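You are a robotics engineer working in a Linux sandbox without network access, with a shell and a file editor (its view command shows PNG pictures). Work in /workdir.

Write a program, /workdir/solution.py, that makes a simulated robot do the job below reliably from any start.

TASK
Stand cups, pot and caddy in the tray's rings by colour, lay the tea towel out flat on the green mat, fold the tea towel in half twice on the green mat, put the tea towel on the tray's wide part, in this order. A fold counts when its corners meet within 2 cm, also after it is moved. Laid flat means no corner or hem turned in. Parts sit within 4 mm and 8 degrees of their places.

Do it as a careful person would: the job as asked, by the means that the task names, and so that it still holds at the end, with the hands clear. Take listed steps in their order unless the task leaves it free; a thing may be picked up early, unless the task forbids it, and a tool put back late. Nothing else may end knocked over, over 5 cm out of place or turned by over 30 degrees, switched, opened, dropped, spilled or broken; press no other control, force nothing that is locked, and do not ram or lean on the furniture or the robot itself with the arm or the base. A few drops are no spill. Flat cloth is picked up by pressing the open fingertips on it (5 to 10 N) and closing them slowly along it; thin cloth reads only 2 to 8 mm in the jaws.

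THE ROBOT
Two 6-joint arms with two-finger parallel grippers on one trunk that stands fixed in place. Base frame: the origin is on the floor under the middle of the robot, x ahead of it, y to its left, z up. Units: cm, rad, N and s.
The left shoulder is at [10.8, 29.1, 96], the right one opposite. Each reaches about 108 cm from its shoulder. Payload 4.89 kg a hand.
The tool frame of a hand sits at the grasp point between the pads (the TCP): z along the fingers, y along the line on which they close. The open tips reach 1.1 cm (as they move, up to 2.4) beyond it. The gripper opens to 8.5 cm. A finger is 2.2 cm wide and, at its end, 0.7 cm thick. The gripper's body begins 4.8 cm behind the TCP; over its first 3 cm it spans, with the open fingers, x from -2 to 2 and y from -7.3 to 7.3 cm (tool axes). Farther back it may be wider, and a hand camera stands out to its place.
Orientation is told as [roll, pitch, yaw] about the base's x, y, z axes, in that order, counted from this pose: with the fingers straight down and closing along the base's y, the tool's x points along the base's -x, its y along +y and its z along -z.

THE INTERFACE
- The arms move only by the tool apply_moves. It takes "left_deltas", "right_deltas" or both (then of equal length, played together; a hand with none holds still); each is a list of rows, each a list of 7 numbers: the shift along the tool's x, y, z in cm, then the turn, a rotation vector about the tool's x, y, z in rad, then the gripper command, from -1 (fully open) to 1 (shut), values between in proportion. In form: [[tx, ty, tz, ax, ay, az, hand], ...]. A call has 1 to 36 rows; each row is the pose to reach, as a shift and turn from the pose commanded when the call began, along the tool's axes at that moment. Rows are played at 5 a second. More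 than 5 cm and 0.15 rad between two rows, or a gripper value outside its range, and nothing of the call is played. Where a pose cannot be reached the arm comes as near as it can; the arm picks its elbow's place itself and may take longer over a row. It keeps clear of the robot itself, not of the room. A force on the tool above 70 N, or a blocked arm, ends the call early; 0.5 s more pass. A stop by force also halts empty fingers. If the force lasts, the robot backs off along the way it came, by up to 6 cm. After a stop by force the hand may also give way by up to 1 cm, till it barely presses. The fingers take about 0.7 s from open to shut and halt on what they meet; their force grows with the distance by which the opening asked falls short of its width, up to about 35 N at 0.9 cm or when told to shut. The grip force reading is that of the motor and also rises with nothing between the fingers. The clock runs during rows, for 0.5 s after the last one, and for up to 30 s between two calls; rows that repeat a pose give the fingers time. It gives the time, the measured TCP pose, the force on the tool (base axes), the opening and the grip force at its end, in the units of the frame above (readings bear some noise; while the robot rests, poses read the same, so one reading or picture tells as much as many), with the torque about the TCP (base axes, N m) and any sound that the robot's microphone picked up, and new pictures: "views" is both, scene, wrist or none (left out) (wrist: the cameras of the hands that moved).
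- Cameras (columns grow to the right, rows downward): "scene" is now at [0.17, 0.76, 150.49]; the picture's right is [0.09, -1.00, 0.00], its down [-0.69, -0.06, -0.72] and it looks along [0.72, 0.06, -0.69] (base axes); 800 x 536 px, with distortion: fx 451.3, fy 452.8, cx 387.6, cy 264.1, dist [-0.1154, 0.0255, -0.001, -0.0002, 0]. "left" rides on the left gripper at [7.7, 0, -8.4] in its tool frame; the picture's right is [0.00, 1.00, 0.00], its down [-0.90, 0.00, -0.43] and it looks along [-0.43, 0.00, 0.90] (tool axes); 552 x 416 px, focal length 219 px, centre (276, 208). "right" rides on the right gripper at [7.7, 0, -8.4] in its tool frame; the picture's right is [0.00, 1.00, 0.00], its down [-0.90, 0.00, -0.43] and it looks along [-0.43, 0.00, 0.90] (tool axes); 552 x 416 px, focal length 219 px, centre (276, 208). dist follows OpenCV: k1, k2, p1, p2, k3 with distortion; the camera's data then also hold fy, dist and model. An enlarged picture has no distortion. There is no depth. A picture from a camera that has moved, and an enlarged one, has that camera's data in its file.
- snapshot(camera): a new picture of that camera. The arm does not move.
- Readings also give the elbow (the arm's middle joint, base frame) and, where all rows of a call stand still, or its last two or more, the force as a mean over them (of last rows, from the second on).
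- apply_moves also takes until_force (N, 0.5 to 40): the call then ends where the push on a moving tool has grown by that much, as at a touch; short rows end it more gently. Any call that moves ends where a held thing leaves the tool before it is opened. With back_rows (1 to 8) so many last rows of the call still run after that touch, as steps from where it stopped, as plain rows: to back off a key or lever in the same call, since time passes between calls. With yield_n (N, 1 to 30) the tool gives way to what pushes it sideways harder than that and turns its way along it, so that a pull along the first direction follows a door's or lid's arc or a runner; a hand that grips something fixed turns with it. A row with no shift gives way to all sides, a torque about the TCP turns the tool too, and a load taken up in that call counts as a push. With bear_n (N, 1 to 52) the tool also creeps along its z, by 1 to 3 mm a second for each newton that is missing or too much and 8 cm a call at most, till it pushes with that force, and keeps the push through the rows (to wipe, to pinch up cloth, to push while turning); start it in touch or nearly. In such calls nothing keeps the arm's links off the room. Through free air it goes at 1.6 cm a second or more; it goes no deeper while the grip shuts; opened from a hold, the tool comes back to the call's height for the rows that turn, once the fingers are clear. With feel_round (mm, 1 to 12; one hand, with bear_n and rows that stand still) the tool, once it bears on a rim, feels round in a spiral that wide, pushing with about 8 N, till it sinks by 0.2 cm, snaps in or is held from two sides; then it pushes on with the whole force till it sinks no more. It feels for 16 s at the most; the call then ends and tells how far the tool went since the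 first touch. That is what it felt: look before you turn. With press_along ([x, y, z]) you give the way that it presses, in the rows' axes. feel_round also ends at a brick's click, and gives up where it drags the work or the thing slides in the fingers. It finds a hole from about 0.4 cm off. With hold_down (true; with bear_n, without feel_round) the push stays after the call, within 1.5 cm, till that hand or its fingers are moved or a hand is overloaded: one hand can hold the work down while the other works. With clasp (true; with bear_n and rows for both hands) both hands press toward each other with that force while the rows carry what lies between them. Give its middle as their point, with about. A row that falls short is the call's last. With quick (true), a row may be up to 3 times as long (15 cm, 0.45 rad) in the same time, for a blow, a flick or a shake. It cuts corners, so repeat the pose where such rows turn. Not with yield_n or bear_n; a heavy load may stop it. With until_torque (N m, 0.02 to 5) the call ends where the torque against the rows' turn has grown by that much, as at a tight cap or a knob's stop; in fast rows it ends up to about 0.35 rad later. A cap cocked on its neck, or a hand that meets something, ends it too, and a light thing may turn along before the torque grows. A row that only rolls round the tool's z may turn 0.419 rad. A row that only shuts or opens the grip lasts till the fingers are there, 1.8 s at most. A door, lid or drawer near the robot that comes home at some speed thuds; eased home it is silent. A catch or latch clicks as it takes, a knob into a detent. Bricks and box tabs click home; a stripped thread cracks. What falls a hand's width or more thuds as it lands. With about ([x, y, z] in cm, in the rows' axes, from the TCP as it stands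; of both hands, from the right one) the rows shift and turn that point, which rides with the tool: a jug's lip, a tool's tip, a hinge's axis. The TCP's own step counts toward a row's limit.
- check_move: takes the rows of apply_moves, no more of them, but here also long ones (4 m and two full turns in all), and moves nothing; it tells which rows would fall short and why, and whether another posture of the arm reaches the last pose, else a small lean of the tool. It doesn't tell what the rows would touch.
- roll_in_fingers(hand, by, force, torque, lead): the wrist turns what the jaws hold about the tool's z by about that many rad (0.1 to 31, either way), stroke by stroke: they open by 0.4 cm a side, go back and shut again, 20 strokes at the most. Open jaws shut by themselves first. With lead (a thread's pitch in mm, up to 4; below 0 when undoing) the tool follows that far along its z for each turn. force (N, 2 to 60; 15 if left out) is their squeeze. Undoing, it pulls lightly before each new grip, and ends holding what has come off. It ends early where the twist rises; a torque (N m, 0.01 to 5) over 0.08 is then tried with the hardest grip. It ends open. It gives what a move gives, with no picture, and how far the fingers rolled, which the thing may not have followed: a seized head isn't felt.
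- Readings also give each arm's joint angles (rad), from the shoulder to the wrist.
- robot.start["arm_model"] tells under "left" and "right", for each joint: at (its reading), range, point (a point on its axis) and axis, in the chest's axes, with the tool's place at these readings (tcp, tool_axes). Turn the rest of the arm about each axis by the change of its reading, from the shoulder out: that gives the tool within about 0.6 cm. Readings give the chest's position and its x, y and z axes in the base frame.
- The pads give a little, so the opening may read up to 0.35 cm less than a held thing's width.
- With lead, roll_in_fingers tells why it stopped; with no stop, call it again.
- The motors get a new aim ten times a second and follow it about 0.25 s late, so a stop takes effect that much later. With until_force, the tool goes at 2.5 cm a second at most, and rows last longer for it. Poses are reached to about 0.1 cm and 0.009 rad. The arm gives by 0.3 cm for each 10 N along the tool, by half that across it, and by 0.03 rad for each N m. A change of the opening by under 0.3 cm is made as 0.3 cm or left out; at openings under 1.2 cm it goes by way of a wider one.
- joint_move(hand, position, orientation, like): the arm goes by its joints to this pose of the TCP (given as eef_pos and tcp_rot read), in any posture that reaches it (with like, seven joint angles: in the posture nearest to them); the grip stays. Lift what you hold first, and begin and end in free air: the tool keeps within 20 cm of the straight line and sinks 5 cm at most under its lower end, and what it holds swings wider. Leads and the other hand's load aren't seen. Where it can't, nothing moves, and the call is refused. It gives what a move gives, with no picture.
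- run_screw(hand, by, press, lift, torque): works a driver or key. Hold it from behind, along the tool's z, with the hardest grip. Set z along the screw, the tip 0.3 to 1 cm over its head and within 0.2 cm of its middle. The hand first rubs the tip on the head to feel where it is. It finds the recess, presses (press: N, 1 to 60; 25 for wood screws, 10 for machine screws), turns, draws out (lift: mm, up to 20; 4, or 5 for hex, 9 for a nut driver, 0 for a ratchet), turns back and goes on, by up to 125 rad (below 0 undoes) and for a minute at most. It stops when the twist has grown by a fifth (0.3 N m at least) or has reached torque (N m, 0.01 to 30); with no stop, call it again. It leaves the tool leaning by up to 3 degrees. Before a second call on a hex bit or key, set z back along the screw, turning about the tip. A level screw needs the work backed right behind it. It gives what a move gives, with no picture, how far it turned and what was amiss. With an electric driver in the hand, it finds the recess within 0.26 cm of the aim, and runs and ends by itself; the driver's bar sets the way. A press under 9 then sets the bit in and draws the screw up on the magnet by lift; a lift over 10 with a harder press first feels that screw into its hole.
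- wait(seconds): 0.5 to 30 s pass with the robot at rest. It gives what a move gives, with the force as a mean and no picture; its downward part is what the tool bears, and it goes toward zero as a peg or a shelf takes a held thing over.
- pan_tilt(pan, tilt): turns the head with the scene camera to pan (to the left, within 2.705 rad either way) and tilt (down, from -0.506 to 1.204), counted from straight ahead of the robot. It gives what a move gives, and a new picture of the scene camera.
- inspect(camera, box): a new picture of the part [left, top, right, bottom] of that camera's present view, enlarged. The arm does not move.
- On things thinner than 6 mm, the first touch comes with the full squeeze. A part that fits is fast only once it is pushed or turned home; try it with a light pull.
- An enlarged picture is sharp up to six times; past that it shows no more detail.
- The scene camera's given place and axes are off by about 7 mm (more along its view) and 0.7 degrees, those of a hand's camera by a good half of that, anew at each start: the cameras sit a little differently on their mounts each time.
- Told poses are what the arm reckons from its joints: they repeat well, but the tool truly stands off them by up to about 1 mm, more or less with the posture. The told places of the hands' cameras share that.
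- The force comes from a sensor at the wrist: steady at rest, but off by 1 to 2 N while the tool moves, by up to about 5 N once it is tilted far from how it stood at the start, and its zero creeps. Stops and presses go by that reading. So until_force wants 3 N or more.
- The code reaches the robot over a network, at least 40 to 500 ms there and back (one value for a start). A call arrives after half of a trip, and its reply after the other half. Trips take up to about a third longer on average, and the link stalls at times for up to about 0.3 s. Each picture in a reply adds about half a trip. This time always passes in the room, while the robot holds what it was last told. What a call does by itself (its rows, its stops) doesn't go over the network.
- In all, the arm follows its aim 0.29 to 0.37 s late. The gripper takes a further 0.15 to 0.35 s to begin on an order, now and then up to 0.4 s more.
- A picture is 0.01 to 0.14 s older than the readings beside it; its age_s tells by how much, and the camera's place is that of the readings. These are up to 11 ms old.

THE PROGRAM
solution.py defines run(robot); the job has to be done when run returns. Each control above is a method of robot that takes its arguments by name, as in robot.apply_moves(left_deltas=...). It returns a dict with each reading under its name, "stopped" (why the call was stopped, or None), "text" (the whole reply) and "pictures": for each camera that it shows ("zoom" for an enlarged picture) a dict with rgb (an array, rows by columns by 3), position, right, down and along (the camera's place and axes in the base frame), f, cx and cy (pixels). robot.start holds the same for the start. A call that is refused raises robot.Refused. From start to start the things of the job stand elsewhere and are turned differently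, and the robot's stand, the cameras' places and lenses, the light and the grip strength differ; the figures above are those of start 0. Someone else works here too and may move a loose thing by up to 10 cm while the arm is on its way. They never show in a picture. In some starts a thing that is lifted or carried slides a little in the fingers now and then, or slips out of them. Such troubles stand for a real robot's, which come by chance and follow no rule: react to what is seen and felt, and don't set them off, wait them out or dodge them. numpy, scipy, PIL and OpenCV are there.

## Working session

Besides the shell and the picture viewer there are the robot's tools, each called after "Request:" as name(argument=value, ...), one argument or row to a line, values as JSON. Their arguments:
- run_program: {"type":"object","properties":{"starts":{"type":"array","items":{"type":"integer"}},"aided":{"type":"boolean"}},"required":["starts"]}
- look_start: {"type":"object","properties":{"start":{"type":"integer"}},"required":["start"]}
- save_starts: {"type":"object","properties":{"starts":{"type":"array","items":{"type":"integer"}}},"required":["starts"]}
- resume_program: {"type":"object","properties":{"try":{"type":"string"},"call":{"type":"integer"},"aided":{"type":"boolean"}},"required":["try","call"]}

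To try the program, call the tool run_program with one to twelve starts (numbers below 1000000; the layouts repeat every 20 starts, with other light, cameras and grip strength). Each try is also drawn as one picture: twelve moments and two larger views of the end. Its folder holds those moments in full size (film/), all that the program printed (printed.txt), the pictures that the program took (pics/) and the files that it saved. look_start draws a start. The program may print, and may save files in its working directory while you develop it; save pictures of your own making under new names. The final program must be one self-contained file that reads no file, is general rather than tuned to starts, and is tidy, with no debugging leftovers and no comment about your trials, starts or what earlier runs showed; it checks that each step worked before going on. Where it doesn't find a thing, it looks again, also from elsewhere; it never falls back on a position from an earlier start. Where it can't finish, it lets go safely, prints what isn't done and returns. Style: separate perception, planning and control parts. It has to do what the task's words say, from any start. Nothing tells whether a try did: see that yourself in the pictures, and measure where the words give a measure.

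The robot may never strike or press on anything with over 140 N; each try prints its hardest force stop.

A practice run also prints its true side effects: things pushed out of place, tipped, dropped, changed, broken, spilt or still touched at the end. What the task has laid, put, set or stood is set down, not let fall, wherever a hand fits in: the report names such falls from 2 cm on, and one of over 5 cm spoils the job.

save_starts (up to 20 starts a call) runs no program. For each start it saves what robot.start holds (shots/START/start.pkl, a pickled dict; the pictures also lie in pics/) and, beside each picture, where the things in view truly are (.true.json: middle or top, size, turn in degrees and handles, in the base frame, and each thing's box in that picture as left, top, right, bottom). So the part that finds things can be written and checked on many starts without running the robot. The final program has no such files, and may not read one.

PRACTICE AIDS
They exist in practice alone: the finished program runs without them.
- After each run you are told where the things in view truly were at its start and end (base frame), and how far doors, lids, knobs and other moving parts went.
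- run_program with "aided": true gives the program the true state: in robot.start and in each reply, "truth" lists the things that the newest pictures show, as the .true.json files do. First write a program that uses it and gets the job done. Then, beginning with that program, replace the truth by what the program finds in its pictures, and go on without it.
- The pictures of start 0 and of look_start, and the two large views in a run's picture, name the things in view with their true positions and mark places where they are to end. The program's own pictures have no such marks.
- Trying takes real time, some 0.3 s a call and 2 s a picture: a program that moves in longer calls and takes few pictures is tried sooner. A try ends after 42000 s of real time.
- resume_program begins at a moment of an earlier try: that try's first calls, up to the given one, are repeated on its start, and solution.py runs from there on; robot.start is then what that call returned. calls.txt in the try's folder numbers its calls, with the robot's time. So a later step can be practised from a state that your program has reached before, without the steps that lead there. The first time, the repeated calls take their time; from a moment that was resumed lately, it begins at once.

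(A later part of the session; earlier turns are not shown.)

```bash
cd /workdir; for s in 23 28 32 37 30 25; do echo "== $s"; grep -E 'VARIANT|SNAP|look_at_wide|STAGE fold_|STAGE tow|> look_at_mat' runs/022_start$s/log.txt | sed -n '/STAGE fold_first/,$p' | sed -e 's/np.float64(\([^)]*\))/\1/g; s/, /,/g' | cut -c1-230; done
```

```text
== 23
STAGE fold_first after call 145
SNAP take_cloth [[57.4,-35.5,72.1],[86.8,-36.0,72.1],[86.7,4.1,72.1],[57.4,4.3,72.1]] SPREAD [29.4 29.3 39.8 40.1 49.3 49.9] [0.33,0.33]
SNAP carry_cloth [[55.0,-33.8,76.0],[83.4,-33.3,75.1],[85.4,-32.9,75.2],[56.8,-34.9,73.9]] SPREAD [28.4 28.7  2.1  2.  30.4 26.6] [0.24,0.29]
SNAP carry_cloth [[54.2,-21.7,72.1],[83.7,-23.4,72.2],[85.6,-22.9,72.2],[56.0,-24.3,72.1]] SPREAD [29.5 29.6  3.2  2.  31.4 27.7] [0.24,0.33]
   > look_at_mat top7 area 671 [ 70.   -13.07] 30.4 x 21.9 dir 3 misfit 1.2 SPREAD [29.5 29.6  3.1  2.  31.4 27.7]
STAGE fold_second after call 158
SNAP take_cloth [[57.1,-21.7,72.1],[80.8,-23.7,72.2],[82.6,-23.2,72.2],[58.8,-24.1,72.1]] SPREAD [23.8 23.8  2.9  1.9 25.5 22. ] [0.35,0.48]
SNAP carry_cloth [[79.7,-20.0,72.8],[82.9,-23.0,77.6],[82.6,-23.0,74.1],[81.0,-22.5,73.8]] SPREAD [4.4 1.7 2.8 0.3 4.2 2. ] [0.35,0.44]
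SNAP carry_cloth [[71.9,-20.0,72.2],[67.6,-24.2,72.1],[71.2,-22.9,72.4],[71.3,-22.5,72.2]] SPREAD [6.  0.4 2.6 3.8 3.  4.1] [0.35,0.44]
   > look_at_mat top8 area 332 [ 63.78 -12.32] 21.9 x 15.0 dir 90 misfit 1.0 SPREAD [5.9 0.4 2.6 3.8 3.  4. ]
STAGE tow_onto_tray after call 171
SNAP take_cloth [[72.0,-20.4,72.2],[67.8,-24.3,72.1],[71.3,-23.2,72.4],[71.3,-22.9,72.2]] SPREAD [5.7 0.3 2.6 3.7 2.9 3.8] [0.92,2.84]
SNAP carry_cloth [[71.9,30.1,72.2],[66.3,31.4,72.1],[69.1,29.1,72.5],[69.5,29.2,72.2]] SPREAD [5.7 0.4 2.6 3.6 3.  3.9] [0.84,2.84]
SNAP carry_cloth [[75.4,32.9,73.6],[73.5,36.2,72.1],[74.1,32.9,72.8],[74.2,33.0,72.7]] SPREAD [3.8 0.1 1.2 3.4 1.3 3.3] [0.77,2.84]
SNAP carry_cloth [[84.7,33.6,72.8],[82.4,37.4,72.9],[82.8,33.9,73.0],[83.0,34.0,72.9]] SPREAD [4.4 0.2 1.7 3.5 1.9 3.5] [0.73,2.84]
   > look_at_wide_part top9 area 290 [91.13 41.06] 18.0 x 16.2 dir 177 misfit 2.0 SPREAD [5.4 0.2 1.7 4.2 1.9 4.2]
== 28
STAGE fold_first after call 160
SNAP take_cloth [[62.5,-35.2,72.1],[91.9,-34.9,72.1],[92.5,4.7,72.1],[63.2,4.7,72.1]] SPREAD [29.4 29.3 39.9 39.6 49.9 48.9] [0.29,0.79]
SNAP carry_cloth [[59.4,-35.6,75.5],[87.7,-34.0,74.1],[89.0,-33.9,74.2],[60.4,-34.0,75.5]] SPREAD [28.3 28.6  1.9  1.3 29.6 27.3] [0.29,0.16]
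SNAP carry_cloth [[60.0,-23.3,72.1],[89.4,-23.2,72.1],[90.0,-22.7,72.1],[60.8,-22.3,72.1]] SPREAD [29.4 29.2  1.3  0.8 30.  28.6] [0.29,0.16]
   > look_at_mat top8 area 664 [ 75.04 -12.77] 29.9 x 22.0 dir 0 misfit 0.9 SPREAD [29.4 29.2  1.4  0.8 30.  28.6]
STAGE fold_second after call 173
SNAP take_cloth [[62.4,-23.0,72.1],[87.2,-23.1,72.2],[88.3,-22.5,72.2],[62.7,-21.9,72.1]] SPREAD [24.8 25.6  1.1  1.3 25.9 24.5] [0.36,1.08]
SNAP carry_cloth [[84.1,-22.1,73.6],[87.6,-21.9,75.1],[86.2,-15.0,72.5],[78.1,-12.3,72.1]] SPREAD [ 3.5  8.5 11.5  7.   7.4 13.5] [0.36,1.03]
SNAP carry_cloth [[76.6,-22.3,72.1],[75.6,-22.4,72.3],[82.7,-11.9,72.2],[72.5,-12.7,72.1]] SPREAD [ 1.  10.2 10.4 12.7 12.1 10.2] [0.36,1.03]
   > look_at_mat top9 area 364 [ 70.59 -12.11] 21.7 x 17.5 dir 92 misfit 3.5 SPREAD [ 1.  10.2 10.4 12.8 12.1 10.3]
STAGE tow_onto_tray after call 186
SNAP take_cloth [[76.4,-20.5,72.1],[75.3,-18.8,72.3],[82.1,-11.8,72.3],[72.4,-11.2,72.1]] SPREAD [ 2.   9.7 10.1  9.8 10.4  8.1] [1.03,2.83]
SNAP carry_cloth [[102.2,7.2,72.1],[101.6,8.7,72.3],[108.7,15.7,73.3],[100.3,17.9,72.1]] SPREAD [ 1.6  8.7 10.9 10.  10.7  9.3] [0.89,2.83]
SNAP carry_cloth [[105.7,18.5,72.5],[104.4,19.8,73.1],[109.9,26.8,74.4],[100.9,27.9,72.7]] SPREAD [ 1.8  9.1 10.6  8.9  9.3  8.8] [0.84,2.83]
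SNAP carry_cloth [[105.3,28.0,72.7],[104.0,29.9,72.9],[110.0,36.7,74.7],[100.6,36.9,72.7]] SPREAD [ 2.3  9.4 10.1  9.1  9.9  7.8] [0.89,2.83]
   > look_at_wide_part top10 area 320 [98.86 34.46] 21.4 x 15.2 dir 77 misfit 2.3 SPREAD [ 1.3  9.8 10.4 11.  11.3  9.2]
== 32
STAGE fold_first after call 152
SNAP take_cloth [[94.7,-35.2,72.1],[65.9,-33.4,72.6],[67.4,6.2,72.9],[96.5,4.4,72.1]] SPREAD [28.9 29.2 39.6 39.6 49.6 48.6] [0.49,0.35]
SNAP carry_cloth [[89.0,-35.4,74.9],[61.7,-38.7,75.8],[60.7,-33.2,75.3],[88.7,-34.1,75.1]] SPREAD [27.5 28.   1.3  5.6 28.4 27.4] [0.23,0.23]
SNAP carry_cloth [[89.4,-23.3,72.2],[60.3,-23.1,72.8],[59.6,-22.4,72.1],[89.2,-22.4,72.1]] SPREAD [29.1 29.6  0.9  1.  29.8 28.9] [0.23,0.23]
   > look_at_mat top8 area 668 [ 74.6  -12.29] 30.1 x 21.9 dir 180 misfit 0.8 SPREAD [29.1 29.6  1.   1.  29.8 28.9]
STAGE fold_second after call 165
SNAP take_cloth [[86.8,-23.4,72.3],[63.1,-23.0,72.7],[62.4,-22.3,72.1],[86.9,-22.6,72.1]] SPREAD [23.7 24.5  0.8  1.  24.4 23.8] [0.49,0.52]
SNAP carry_cloth [[88.3,-23.4,75.5],[85.4,-23.1,75.1],[87.2,-22.0,73.5],[87.7,-22.4,74.9]] SPREAD [2.9 0.6 1.2 2.1 1.8 2.4] [0.49,0.49]
SNAP carry_cloth [[74.9,-23.6,72.6],[74.1,-23.2,72.1],[76.6,-22.1,72.2],[75.3,-22.5,72.4]] SPREAD [0.9 1.4 1.2 2.7 2.3 1.4] [0.43,0.49]
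   > look_at_mat top9 area 347 [ 68.22 -12.42] 22.1 x 15.5 dir 91 misfit 1.0 SPREAD [0.9 1.4 1.2 2.7 2.3 1.4]
STAGE tow_onto_tray after call 178
SNAP take_cloth [[74.7,-20.4,73.0],[74.0,-20.7,72.1],[76.5,-19.5,72.2],[75.2,-19.9,72.4]] SPREAD [0.8 1.4 0.7 2.8 2.  1.4] [1.13,2.81]
SNAP carry_cloth [[95.5,7.6,72.8],[94.3,6.7,72.1],[96.9,7.7,72.1],[95.7,7.6,72.4]] SPREAD [1.5 1.2 0.2 2.8 1.4 1.7] [0.52,2.81]
SNAP carry_cloth [[97.7,18.8,73.3],[96.3,17.2,72.1],[98.7,18.9,72.9],[97.6,18.6,73.0]] SPREAD [2.1 1.1 0.2 2.9 1.  1.9] [0.52,2.81]
SNAP carry_cloth [[96.8,29.6,73.4],[95.5,27.5,72.7],[97.7,29.8,72.9],[96.6,29.5,73.1]] SPREAD [2.5 1.1 0.2 3.2 0.9 2.3] [0.52,2.81]
   > look_at_wide_part top10 area 303 [89.12 33.64] 20.5 x 15.4 dir 102 misfit 4.3 SPREAD [2.4 1.2 0.2 3.3 1.  2.2]
== 37
STAGE fold_first after call 120
SNAP take_cloth [[62.4,-45.5,72.1],[91.7,-43.4,72.1],[90.3,-3.7,72.1],[60.8,-5.9,72.2]] SPREAD [29.4 29.6 39.6 39.7 50.3 48.6] [0.43,0.35]
SNAP carry_cloth [[60.3,-37.2,75.4],[88.8,-37.2,75.9],[89.4,-37.7,75.0],[61.1,-36.6,75.3]] SPREAD [28.5 28.3  1.   0.8 29.1 27.7] [0.23,0.27]
SNAP carry_cloth [[60.0,-24.6,72.1],[89.2,-24.3,72.2],[90.4,-24.2,72.5],[60.7,-24.2,72.1]] SPREAD [29.2 29.7  0.8  1.2 30.4 28.5] [0.23,0.27]
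   > look_at_mat top5 area 670 [ 75.13 -13.54] 30.1 x 22.0 dir 0 misfit 0.4 SPREAD [29.2 29.7  0.8  1.2 30.4 28.5]
STAGE fold_second after call 133
SNAP take_cloth [[62.5,-24.6,72.2],[87.1,-24.0,72.3],[88.5,-24.0,72.5],[63.0,-24.2,72.1]] SPREAD [24.6 25.5  0.6  1.4 26.  24.1] [0.47,1.17]
SNAP carry_cloth [[84.0,-23.7,73.6],[87.0,-23.2,74.9],[86.6,-16.8,72.7],[73.6,-15.0,72.1]] SPREAD [ 3.  13.1 13.6  6.4  7.4 15.7] [0.47,1.13]
SNAP carry_cloth [[76.5,-24.5,72.1],[75.5,-23.3,72.3],[84.2,-13.6,72.4],[71.3,-15.5,72.1]] SPREAD [ 1.6 13.  10.4 13.  13.3  8.9] [0.47,1.13]
   > look_at_mat top6 area 424 [ 71.21 -12.51] 23.7 x 18.8 dir 91 misfit 4.3 SPREAD [ 1.6 13.  10.4 13.  13.3  8.9]
STAGE tow_onto_tray after call 146
SNAP take_cloth [[76.6,-24.9,72.1],[75.6,-23.7,72.3],[84.3,-14.7,72.9],[71.3,-15.9,72.1]] SPREAD [ 1.6 13.1 10.4 12.5 12.8  8.9] [0.66,2.85]
SNAP carry_cloth [[70.2,11.8,72.1],[70.9,13.3,72.3],[81.2,11.1,72.1],[76.2,20.0,72.1]] SPREAD [ 1.7 10.2 10.2 10.5 11.   8.5] [0.59,2.85]
SNAP carry_cloth [[77.6,16.1,72.4],[79.0,17.3,72.8],[84.6,11.2,74.0],[84.8,21.4,72.7]] SPREAD [ 1.8 10.2  8.9  8.3  8.5  7.1] [0.59,2.85]
SNAP carry_cloth [[86.6,16.1,72.8],[88.1,17.3,72.9],[92.9,10.9,74.2],[94.9,21.0,72.7]] SPREAD [ 1.9 10.3  9.6  8.   8.2  7.7] [0.59,2.85]
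   > look_at_wide_part top7 area 383 [95.29 20.79] 22.1 x 18.3 dir 179 misfit 4.2 SPREAD [ 1.8 10.2  9.6  8.6  8.6  7.9]
== 30
STAGE fold_first after call 120
== 25
STAGE fold_first after call 132
SNAP take_cloth [[61.1,-41.5,72.1],[90.5,-41.4,72.1],[91.4,-1.4,72.1],[62.4,-1.9,72.1]] SPREAD [29.4 29.  39.6 40.  50.3 48.5] [0.29,0.86]
SNAP carry_cloth [[59.6,-34.5,75.3],[88.2,-34.0,74.2],[89.3,-34.3,74.3],[61.3,-35.0,75.4]] SPREAD [28.6 28.   1.8  1.1 29.7 26.9] [0.29,0.22]
SNAP carry_cloth [[60.0,-23.3,72.1],[89.3,-23.4,72.3],[90.4,-23.0,72.1],[61.1,-22.6,72.1]] SPREAD [29.3 29.3  1.3  1.2 30.4 28.2] [0.29,0.22]
   > look_at_mat top6 area 662 [ 75.19 -12.59] 30.0 x 21.8 dir 179 misfit 0.6 SPREAD [29.3 29.3  1.3  1.2 30.4 28.2]
STAGE fold_second after call 145
SNAP take_cloth [[60.7,-23.6,72.1],[88.7,-23.5,72.3],[89.7,-23.2,72.1],[61.8,-22.8,72.1]] SPREAD [28.  27.9  1.4  1.  29.  26.9] [5.33,4.54]
```

```bash
cd /workdir; cat src/24_outlines.py src/26_things.py; cat tmp/load.py; cat tmp/dry.py
```

```text
# ======================================================================================
# Perception: matching the outlines of known shapes to a picture's edges
# ======================================================================================

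class Edges:
    """The colour edges of a view, blurred to about `grain` cm at the distance of `near`."""

    def __init__(self, view, near, grain):
        self.view = view
        self.pixels_per_cm = view.focal[0] / distance(view.position, near)
        blur = max(0.8, grain * self.pixels_per_cm)
        smooth = cv2.GaussianBlur(np.log(view.rgb + 25.0), (0, 0), max(0.8, blur / 2))
        dx, dy = (cv2.Sobel(smooth, cv2.CV_32F, *order) for order in ((1, 0), (0, 1)))
        tensor = np.dstack([(dx * dx + dy * dy).sum(axis=2), (dx * dx - dy * dy).sum(axis=2),
                            2 * (dx * dy).sum(axis=2)])
        self.tensor = cv2.GaussianBlur(tensor, (0, 0), blur / 2)
        noise = 1.5 * np.median(self.tensor[..., 0]) + 1e-4
        self.direction = np.float32(self.tensor[..., 1:] / (self.tensor[..., :1] + noise))

    def normals(self, points, tangents):
        step = self.view.project(points + 0.05 * tangents)[0] - self.view.project(points)[0]
        step /= np.maximum(np.linalg.norm(step, axis=-1, keepdims=True), 1e-9)
        return np.stack([-step[..., 1], step[..., 0]], axis=-1)

    @staticmethod
    def doubled(normals):
        x, y = normals[..., 0], normals[..., 1]
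        return np.stack([x * x - y * y, 2 * x * y], axis=-1)

    def agreement(self, points, tangents, shifts):
        """For each shift of an outline: summed edge agreement, and how many points are seen."""
        wanted = self.doubled(self.normals(points, tangents))
        found, seen = self.view.sample(self.direction, points + shifts[:, None])
        return ((found * wanted).sum(axis=-1) * seen).sum(axis=-1), seen.sum(axis=-1)

    def nearest(self, points, tangents, reach):
        """The strongest edge within reach across each outline point: pixel, normal, weight."""
        pixels, seen = self.view.project(points)
        normals = self.normals(points, tangents)
        offsets = np.linspace(-1, 1, 25) * max(reach * self.pixels_per_cm, 1.5)
        lines = np.float32(pixels[:, None] + offsets[:, None] * normals[:, None])
        wanted = self.doubled(normals)[:, None]
        across = (cv2.remap(self.tensor, lines, None, cv2.INTER_CUBIC)[..., 1:] * wanted).sum(-1)
        aligned = (cv2.remap(self.direction, lines, None, cv2.INTER_LINEAR) * wanted).sum(-1)
        peaks = (across >= np.roll(across, 1, axis=1)) & (across >= np.roll(across, -1, axis=1))
        peaks[:, [0, -1]] = False
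        merit = peaks * np.maximum(across, 0) ** 0.25 * (1.2 - (offsets / offsets[-1]) ** 2)
        rows, best = np.arange(len(points)), np.argmax(merit, axis=1)
        weights = np.maximum(aligned[rows, best], 0) * peaks[rows, best] * seen
        return lines[rows, best], normals, weights


def best_agreement(edge_maps, outline_in, shifts):
    """Mean agreement (-1 to 1) of an outline over several views, for each shift."""
    total, count = np.zeros(len(shifts)), np.zeros(len(shifts))
    for edges in edge_maps:
        points, tangents = outline_in(edges.view)
        if len(points):
            agreement, seen = edges.agreement(points, tangents, shifts)
            total += agreement / len(points)
            count += seen / len(points)
    return total / np.maximum(count, 0.6 * len(edge_maps))


def fit_outline(edge_maps, outline_in, moved, pose, reaches):
    """Refines a pose. outline_in(view, pose) gives the outline's points and tangents there,
    and moved(points, pose, change) the same points after a small change of the pose."""
    pose = np.array(pose, float)
    for reach in reaches:
        matches = []
        for edges in edge_maps:
            points, tangents = outline_in(edges.view, pose)
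            if len(points):
                matches.append((edges, points, *edges.nearest(points, tangents, reach)))

        def misfits(change):
            parts = [weights / edges.pixels_per_cm * (normals * (
                edges.view.project(moved(points, pose, change))[0] - pixels)).sum(axis=1)
                for edges, points, pixels, normals, weights in matches]
            return np.concatenate(parts + [0.02 * change])

        pose = pose + optimize.least_squares(misfits, np.zeros(len(pose)), loss="cauchy",
                                             f_scale=reach / 4).x
    return pose


def circle(centre, radius, count):
    """Points and tangents of a level circle."""
    angles = np.arange(count) * 2 * math.pi / count
    outward = at_height(np.stack([np.cos(angles), np.sin(angles)], axis=1), 0.0)
    return centre + radius * outward, np.cross(UP, outward)


def silhouette(view, foot, profile, count):
    """Points and tangents along the outer outline of a convex, upright, round body."""
    cloud = np.concatenate([circle(foot + z * UP, radius, 48)[0] for z, radius in profile])
    local = (cloud - view.position) @ view.axes
    if local[:, 2].min() < 1:
        return np.zeros((0, 3)), np.zeros((0, 3))
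    flat = np.float32(1000 * local[:, :2] / local[:, 2:])
    order = cv2.convexHull(flat, returnPoints=False)[:, 0]
    order = np.append(order, order[0])
    travelled = np.r_[0, np.cumsum(np.linalg.norm(np.diff(flat[order], axis=0), axis=1))]
    stations = (np.arange(count) + 0.5) * travelled[-1] / count
    piece = np.searchsorted(travelled, stations) - 1
    share = (stations - travelled[piece]) / np.diff(travelled)[piece]
    steps = np.diff(cloud[order], axis=0)[piece]
    return (cloud[order[piece]] + share[:, None] * steps,
            steps / np.linalg.norm(steps, axis=1, keepdims=True))


def joined(outlines):
    return tuple(np.concatenate(part) for part in zip(*outlines))


def square_of_shifts(reach, step):
    line = np.arange(-reach, reach + step / 2, step)
    return at_height(np.array(list(itertools.product(line, line))), 0.0)


# ======================================================================================
# Perception: cups, pot, caddy and tray
# ======================================================================================

@dataclass(frozen=True)
class Kind:
    """A round thing: its body's profile and the level circles seen on it, as (height, radius)."""
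    name: str
    count: int
    has_colour: object
    profile: tuple
    circles: tuple
    height: float

    @property
    def radius(self):
        return max(radius for _, radius in self.profile)

    def outline(self, view, foot):
        return joined([silhouette(view, foot, self.profile, 40)]
                      + [circle(foot + z * UP, radius, round(8 * radius) + 4)
                         for z, radius in self.circles])


CUP = Kind("cup", 2, is_green, ((0, 2.05), (0.6, 2.22), (2, 2.65), (3.5, 2.76), (5.13, 2.8)),
           ((5.13, 2.8), (5.13, 2.48)), 5.2)
POT = Kind("pot", 1, is_white, ((0, 2.33), (0.8, 2.55), (1.7, 2.68), (2.6, 2.72), (4.24, 2.62)),
           ((4.24, 2.62), (5.45, 0.61)), 5.7)
CADDY = Kind("caddy", 1, is_red, ((0, 2.33), (4.9, 2.45), (5.68, 2.45)), ((5.68, 2.45),), 5.7)
KINDS = (CUP, POT, CADDY)


@dataclass(eq=False)
class Thing:
    kind: Kind
    foot: np.ndarray
    score: float = 0.0


@dataclass
class Tray:
    """The tray; `yaw` points from its rings to its wide part."""
    centre: np.ndarray
    yaw: float
    table_z: float

    HALF, WALL, HEIGHT, FLOOR = 14.2, 0.6, 1.95, 0.6
    RING_ROW, RING_PITCH, RING_HEIGHT, RING_RADII = 10.16, 6.8, 1.32, (2.51, 2.96)
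    DIVIDER = (6.17, 6.67)

    @property
    def floor_z(self):
        return self.table_z + self.FLOOR

    @property
    def footprint(self):
        return Rectangle(self.centre, heading(self.yaw), 2 * self.HALF, 2 * self.HALF)

    @property
    def wide_part(self):
        inner, divider = self.HALF - self.WALL, self.DIVIDER[0]
        return Rectangle(self.centre + (inner - divider) / 2 * heading(self.yaw),
                         left_of(heading(self.yaw)), 2 * inner, inner + divider)

    def seat(self, ring):
        """The middle of a ring's floor."""
        ahead = heading(self.yaw)
        return at_height(self.centre - self.RING_ROW * ahead
                         + (ring - 1.5) * self.RING_PITCH * left_of(ahead), self.floor_z)

    def ground_at(self, xy):
        return self.floor_z if self.footprint.margin(xy) > 0 else self.table_z

    def outline(self, fine=True):
        """The top edges of rings and walls, or only their middle lines."""
        def edges_of(pair):
            return pair if fine else [np.mean(pair)]

        ahead = at_height(heading(self.yaw), 0.0)
        aside = np.cross(UP, ahead)
        top = at_height(self.centre, self.table_z + self.HEIGHT)
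        parts = [circle(self.seat(ring) + (self.RING_HEIGHT - self.FLOOR) * UP, radius, 24)
                 for ring in range(4) for radius in edges_of(self.RING_RADII)]
        walls = [(sign * offset * out, run) for out, run in ((ahead, aside), (aside, ahead))
                 for sign in (-1, 1) for offset in edges_of((self.HALF - self.WALL, self.HALF))]
        walls += [(-offset * ahead, aside) for offset in edges_of(self.DIVIDER)]
        stations = np.linspace(-12, 12, 14)[:, None]
        parts += [(top + middle + stations * run, np.tile(run, (14, 1))) for middle, run in walls]
        return joined(parts)


def hidden_by(view, points, things):
    """Which points lie behind any of the things, as a camera sees them."""
    hidden = np.zeros(len(points), bool)
    for thing in things:
        for z in np.arange(0.0, thing.kind.height + 0.6, 1.0) + thing.foot[2]:
            share = (z - points[:, 2]) / (view.position[2] - points[:, 2])
            crossing = points[:, :2] + share[:, None] * (view.position[:2] - points[:, :2])
            near = np.linalg.norm(crossing - thing.foot[:2], axis=1) < thing.kind.radius + 0.3
            hidden |= near & (share > 0)
    return hidden


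def refine_tray(views, tray, things=(), reach=0.8):
    """The tray's exact pose near a guess, and how well it fits (0 to 1)."""
    def posed(pose):
        return Tray(pose[:2], pose[2] / 10, tray.table_z)

    def outline_in(view, pose):
        points, tangents = posed(pose).outline()
        shown = ~hidden_by(view, points, things) & view.project(points)[1]
        return points[shown], tangents[shown]

    def moved(points, pose, change):
        pivot = at_height(pose[:2], 0.0)
        return (points - pivot) @ turn(change[2] / 10 * UP).T + pivot + at_height(change, 0.0)

    def best_near(edge_maps, pose, span, step):
        shifts, options = square_of_shifts(span, step), []
        for twist in np.arange(-span, span + step / 2, step):
            scores = best_agreement(edge_maps, lambda view: outline_in(view, pose + twist * UP),
                                    shifts)
            options.append((scores.max(), pose + shifts[np.argmax(scores)] + twist * UP))
        return max(options, key=lambda option: option[0])

    edge_maps = [Edges(view, at_height(tray.centre, tray.table_z), 0.05) for view in views]
    pose = best_near(edge_maps, np.r_[tray.centre, 10 * tray.yaw], reach, 0.1)[1]
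    pose = fit_outline(edge_maps, outline_in, moved, pose, (0.18, 0.12))
    return posed(pose), best_near(edge_maps, pose, 0.0, 1.0)[0]


def find_tray(views, low, high, z):
    """The tray within a region, or None."""
    tops = [TopView(view, low, high, z + 1.2, 0.5) for view in views]
    wood = np.mean([np.float32(is_wood(top.rgb) & top.seen) for top in tops], axis=0)
    inside, around = disc(27), disc(42) - np.pad(disc(36), 6)
    density = (cv2.filter2D(wood, -1, inside / inside.sum(), borderType=cv2.BORDER_CONSTANT)
               - cv2.filter2D(wood, -1, around / around.sum(), borderType=cv2.BORDER_CONSTANT) / 2)
    centre = tops[0].place(np.unravel_index(np.argmax(density), density.shape))
    edge_maps = [Edges(view, at_height(centre, z), 0.4) for view in views]
    shifts, options = square_of_shifts(4.0, 0.5), []
    for yaw in np.radians(np.arange(0, 360, 3)):
        outline = Tray(centre, yaw, z).outline(fine=False)
        scores = best_agreement(edge_maps, lambda view: outline, shifts)
        options.append((scores.max(), Tray(centre + shifts[np.argmax(scores), :2], yaw, z)))
    tray, fit = refine_tray(views, max(options, key=lambda option: option[0])[1])
    return tray if fit > 0.35 else None


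def ring_kinds(views, tray):
    """The kind of thing whose colour each ring's floor has; None if they don't make the set."""
    votes = np.zeros((4, len(KINDS)))
    for view, ring in itertools.product(views, range(4)):
        colours, seen = view.sample(view.rgb, tray.seat(ring) + square_of_shifts(1.0, 0.5))
        votes[ring] += [(kind.has_colour(colours) & seen).sum() for kind in KINDS]
    kinds = [KINDS[index] for index in np.argmax(votes, axis=1)]
    return kinds if all(kinds.count(kind) == kind.count for kind in KINDS) else None


def colour_share(views, kind, feet):
    """How much of the flank has the kind's colour, if such a thing stood at each foot."""
    matching, shown = np.zeros(len(feet)), np.zeros(len(feet))
    for view in views:
        facing = at_height(view.position - feet, 0.0)
        facing /= np.linalg.norm(facing, axis=1, keepdims=True)
        aside = np.cross(UP, facing)
        spots = np.array([feet + 1.6 * facing + step * aside + z * UP
                          for step in (-1.2, 0.0, 1.2) for z in (2.0, 3.3)])
        colours, seen = view.sample(view.rgb, spots)
        matching += (kind.has_colour(colours) & seen).sum(axis=0)
        shown += seen.sum(axis=0)
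    return matching / np.maximum(shown, 6)


def refine_thing(views, thing, reach, plane=np.eye(3)[:2]):
    """A thing's exact place near a guess, with how well it fits (0 to 1).

    It is looked for along the two directions of plane: over the table, unless told otherwise.
    """
    kind, shifts = thing.kind, square_of_shifts(reach, 0.1)[:, :2] @ plane
    edge_maps = [Edges(view, thing.foot, 0.06) for view in views]
    scores = best_agreement(edge_maps, lambda view: kind.outline(view, thing.foot), shifts)
    foot = fit_outline(edge_maps, kind.outline,
                       lambda points, _, change: points + plane @ change @ plane,
                       thing.foot + shifts[np.argmax(scores)], (0.2, 0.12))
    score = best_agreement(edge_maps, lambda view: kind.outline(view, foot), np.zeros((1, 3)))
    return Thing(kind, foot, float(score[0]))


def search_kind(views, kind, low, high, tray):
    """Places in a region where a thing of this kind seems to stand, the likeliest first."""
    block = 4.8
    edge_maps = [Edges(view, at_height((low + high) / 2, tray.table_z), 0.22) for view in views]
    shifts, candidates = square_of_shifts(block / 2, 0.3), []
    for xy in itertools.product(*(np.arange(a + block / 2, b, block) for a, b in zip(low, high))):
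        middle = at_height(xy, tray.ground_at(xy))
        likely = shifts[colour_share(views, kind, middle + shifts) > 0.45]
        if len(likely):
            scores = best_agreement(edge_maps, lambda view: kind.outline(view, middle), likely)
            candidates.append(Thing(kind, middle + likely[np.argmax(scores)], scores.max()))
    found = []
    for rough in apart(candidates)[:kind.count + 3]:
        foot = at_height(rough.foot, tray.ground_at(rough.foot))
        found.append(refine_thing(views, Thing(kind, foot), 0.5))
    return [thing for thing in apart(found) if thing.score > 0.3]


def apart(things):
    """The things by falling score, without those that overlap a better one."""
    kept = []
    for thing in sorted(things, key=lambda thing: -thing.score):
        if all(distance(thing.foot[:2], other.foot[:2]) > 4.5 for other in kept):
            kept.append(thing)
    return kept


def find_things(views, low, high, tray):
    """The cups, pot and caddy that stand in a region; some may be missing."""
    found = apart(thing for kind in KINDS for thing in search_kind(views, kind, low, high, tray))
    return [thing for kind in KINDS
            for thing in [other for other in found if other.kind is kind][:kind.count]]
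import glob,pickle,json,time,sys,os
for f in sorted(glob.glob('/workdir/src/*.py')): exec(compile(open(f).read(),f,'exec'))
def thing(truth, name): return [t for t in truth if t['name'] == name]
def data(s): return pickle.load(open(f'/workdir/runs/006_start{s}/data.pkl','rb'))
def loadpic(f):
    p=json.load(open(f[:-4]+'.json')); p['rgb']=cv2.imread(f)[...,::-1].copy(); return p
def save(img,f='m'): cv2.imwrite(f'/workdir/tmp/{f}.png',np.clip(img,0,255).astype(np.uint8)[...,::-1])
def tile(ims,cols):
    h=max(i.shape[0] for i in ims); w=max(i.shape[1] for i in ims); rows=-(-len(ims)//cols)
    W=np.zeros((h*rows,w*cols,3),np.float32)
    for k,i in enumerate(ims): W[k//cols*h:k//cols*h+i.shape[0],k%cols*w:k%cols*w+i.shape[1]]=i
    return W
SS=(0,3,5,7,9,12,14,16)
np.set_printoptions(precision=2,suppress=True,linewidth=160)
exec(open('/workdir/tmp/load.py').read())
class Ref(Exception): pass
class Fake:
    Refused=Ref
    def __init__(s,start):
        s.start=start; s.r=dict(start); s.t=0; s.n=0; s.arms={h:Arm(start,h) for h in HANDS}
        s.p={h:Pose.from_readings(start[h+'_eef_pos'],start[h+'_tcp_rot'],0) for h in HANDS}; s.maxlean=0; s.gap=99; s.unreach=0; s.low=99
    def apply_moves(s,**kw):
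        s.n+=1; tr={}
        for h in HANDS:
            rows=kw.get(h+'_deltas')
            if rows is None: continue
            assert 1<=len(rows)<=36, len(rows)
            b=s.p[h]; last=b; tr[h]=[]
            if kw.get('until_force')==3.0: rows=rows[:max(1,len(rows)//3)]
            for r in rows:
                pos=b.position+b.axes@r[:3]; ax=b.axes@turn(r[3:6]); assert -1<=r[6]<=1
                assert distance(pos,last.position)<5.0, ('step',distance(pos,last.position))
                assert Rotation.from_matrix(last.axes.T@ax).magnitude()<0.15, 'turn'
                last=Pose.from_readings(pos,Rotation.from_matrix(ax@TOOL_DOWN).as_euler('xyz'),last.yaw); tr[h].append(last)
                s.maxlean=max(s.maxlean,np.linalg.norm(last.lean)); s.unreach+=not s.arms[h].reaches(last,0.5)
                if not s.arms[h].reaches(last,0.5) and len(sys.argv)>1: print('unreach',h,last.position,last.yaw,last.lean,[f.name for f in traceback.extract_stack()[1:-3]])
                c,rad=hand_shape((1-r[6])/2*8.5); s.low=min(s.low,(last.place_of(c)[:,2]-rad).min()-72)
            s.p[h]=last; n=len(rows)
            s.r[h+'_eef_pos']=list(last.position); s.r[h+'_tcp_rot']=list(Rotation.from_matrix(last.axes@TOOL_DOWN).as_euler('xyz'))
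            s.r[h+'_width']=max(0.25,(1-rows[-1][6])/2*8.5); s.r[h+'_joint angles']=[0]*6+[last.yaw/s.arms[h].turns_yaw[6]]
        c,rad=hand_shape(3.0)
        for i in range(n):
            a,b=[(tr[h][i] if h in tr else s.p[h]).place_of(c) for h in HANDS]
            s.gap=min(s.gap,(np.linalg.norm(a[:,None]-b,axis=2)-rad[:,None]-rad).min())
        s.t+=n*0.2+0.8; s.r['stopped']='force' if kw.get('until_force')==3.0 else None; return dict(s.r)
    def report(s,tag):
        o=f"{tag}: t{s.t:.0f} lean{s.maxlean:.2f} gap{s.gap:.0f} low{s.low:.1f}"+(f" UNREACH{s.unreach}" if s.unreach else ''); s.t=0;s.maxlean=0;s.gap=99;s.unreach=0;s.low=99; return o
class FV:
    rgb=None
    def __init__(s,rect,ground=(60,130,70)): s.rect=rect; s.g=np.float32(ground)
    def sample(s,im,pts):
        m=s.rect.margin(pts); v=((pts[...,:2]-s.rect.centre)@left_of(s.rect.along)+s.rect.width/2)%STRIPE_PITCH<STRIPE_WIDTH
        c=np.where(v[...,None],np.float32([50,80,170]),np.float32([220,220,220])); a=np.clip(m/0.2+.5,0,1)[...,None]
        return np.float32(a*c+(1-a)*s.g), np.ones(m.shape,bool)
NOW=[None]
_lam=look_at_mat
Rig.look=lambda self,cam,fr=None: FV(NOW[0])
sight_tray=lambda *a: None
import traceback
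for L in (map(int,sys.argv[1:]) if len(sys.argv)>1 else range(20)):
    st=pickle.load(open(f'/workdir/shots/{L}/start.pkl','rb')); T={t['name']:t for f in glob.glob(f'/workdir/shots/{L}/pics/*scene*.true.json') for t in json.load(open(f))['things']}
    mat=[t for n,t in T.items() if 'mat' in n][0]; tr=T['tea tray']
    table=Table(72.0,Rectangle(np.array(mat['top'][:2]),LEFTWARD,54,52)); tray=Tray(np.array(tr['centre'][:2]),math.radians(tr['yaw']),72.0)
    ts=TeaSet(tray,[CUP,CUP,POT,CADDY],[],np.zeros((0,2))); ts.things=[Thing(k,tray.seat(i)) for i,k in enumerate(ts.kinds)]
    f=Fake(st); rig=Rig(f); out=[]
    try:
        rig.park(HANDS); f.report('')
        tw=T['tea towel']; spot=np.array(tw['own_corners'])[:,:2]; spot=spot[np.argmax(spot[:,1])]
        p,_=plan_pinch(rig.arms['left'],spot,-LEFTWARD,72,3.5,TRAIL['left']); take_cloth(rig,{'left':p},table.clear_z); draw_out(rig,table,'left',p); out.append(f.report('fetch'))
        NOW[0]=Rectangle(np.array([table.near_x+15,table.mat.centre[1]]),unit([.35,1]),48,12)
        w=open_further(rig,table,look_at_mat(rig,table),Misses(),False); out.append(f.report(f'spread{w}'))
        NOW[0]=Rectangle(flat_middle(table),LEFTWARD,43.5,29); tv=look_at_mat(rig,table); ts_=[t for t in tv.tips() if t.place[0]>flat_middle(table)[0]]; tv.tips=lambda: ts_
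        w=open_further(rig,table,tv,Misses(),False); out.append(f.report(f'spread{w}'))
        NOW[0]=Rectangle(np.array([table.near_x+14.5,table.mat.centre[1]]),LEFTWARD,43.5,25)
        slide_into_place(rig,table,look_at_mat(rig,table),AHEAD,6.5); out.append(f.report('slide'))
        NOW[0]=Rectangle(np.array([table.near_x+19.5,table.mat.centre[1]]),LEFTWARD,43.5,29)
        flat=flat_outline(look_at_mat(rig,table),table); f.report('')
        NOW[0]=Rectangle(np.array([table.near_x+17,table.mat.centre[1]+2]),AHEAD,29,21.75)
        half=fold_first(rig,table,flat); out.append(f.report('f1'))
        NOW[0]=Rectangle(np.array([table.near_x+12,table.mat.centre[1]+2]),LEFTWARD,21.75,14.5)
        pk=fold_second(rig,table,half); out.append(f.report('f2'))
        tow_onto_tray(rig,table,ts,pk); out.append(f.report('tow'))
        look_at_wide_part(rig,tray); free_hands(rig,table); withdraw(rig); out.append(f.report('end'))
    except Exception as e:
        out.append(repr(e)+' '+' '.join(f.name for f in traceback.extract_tb(e.__traceback__)))
    print(L,table.mat.centre,*out,sep=' | ')
```

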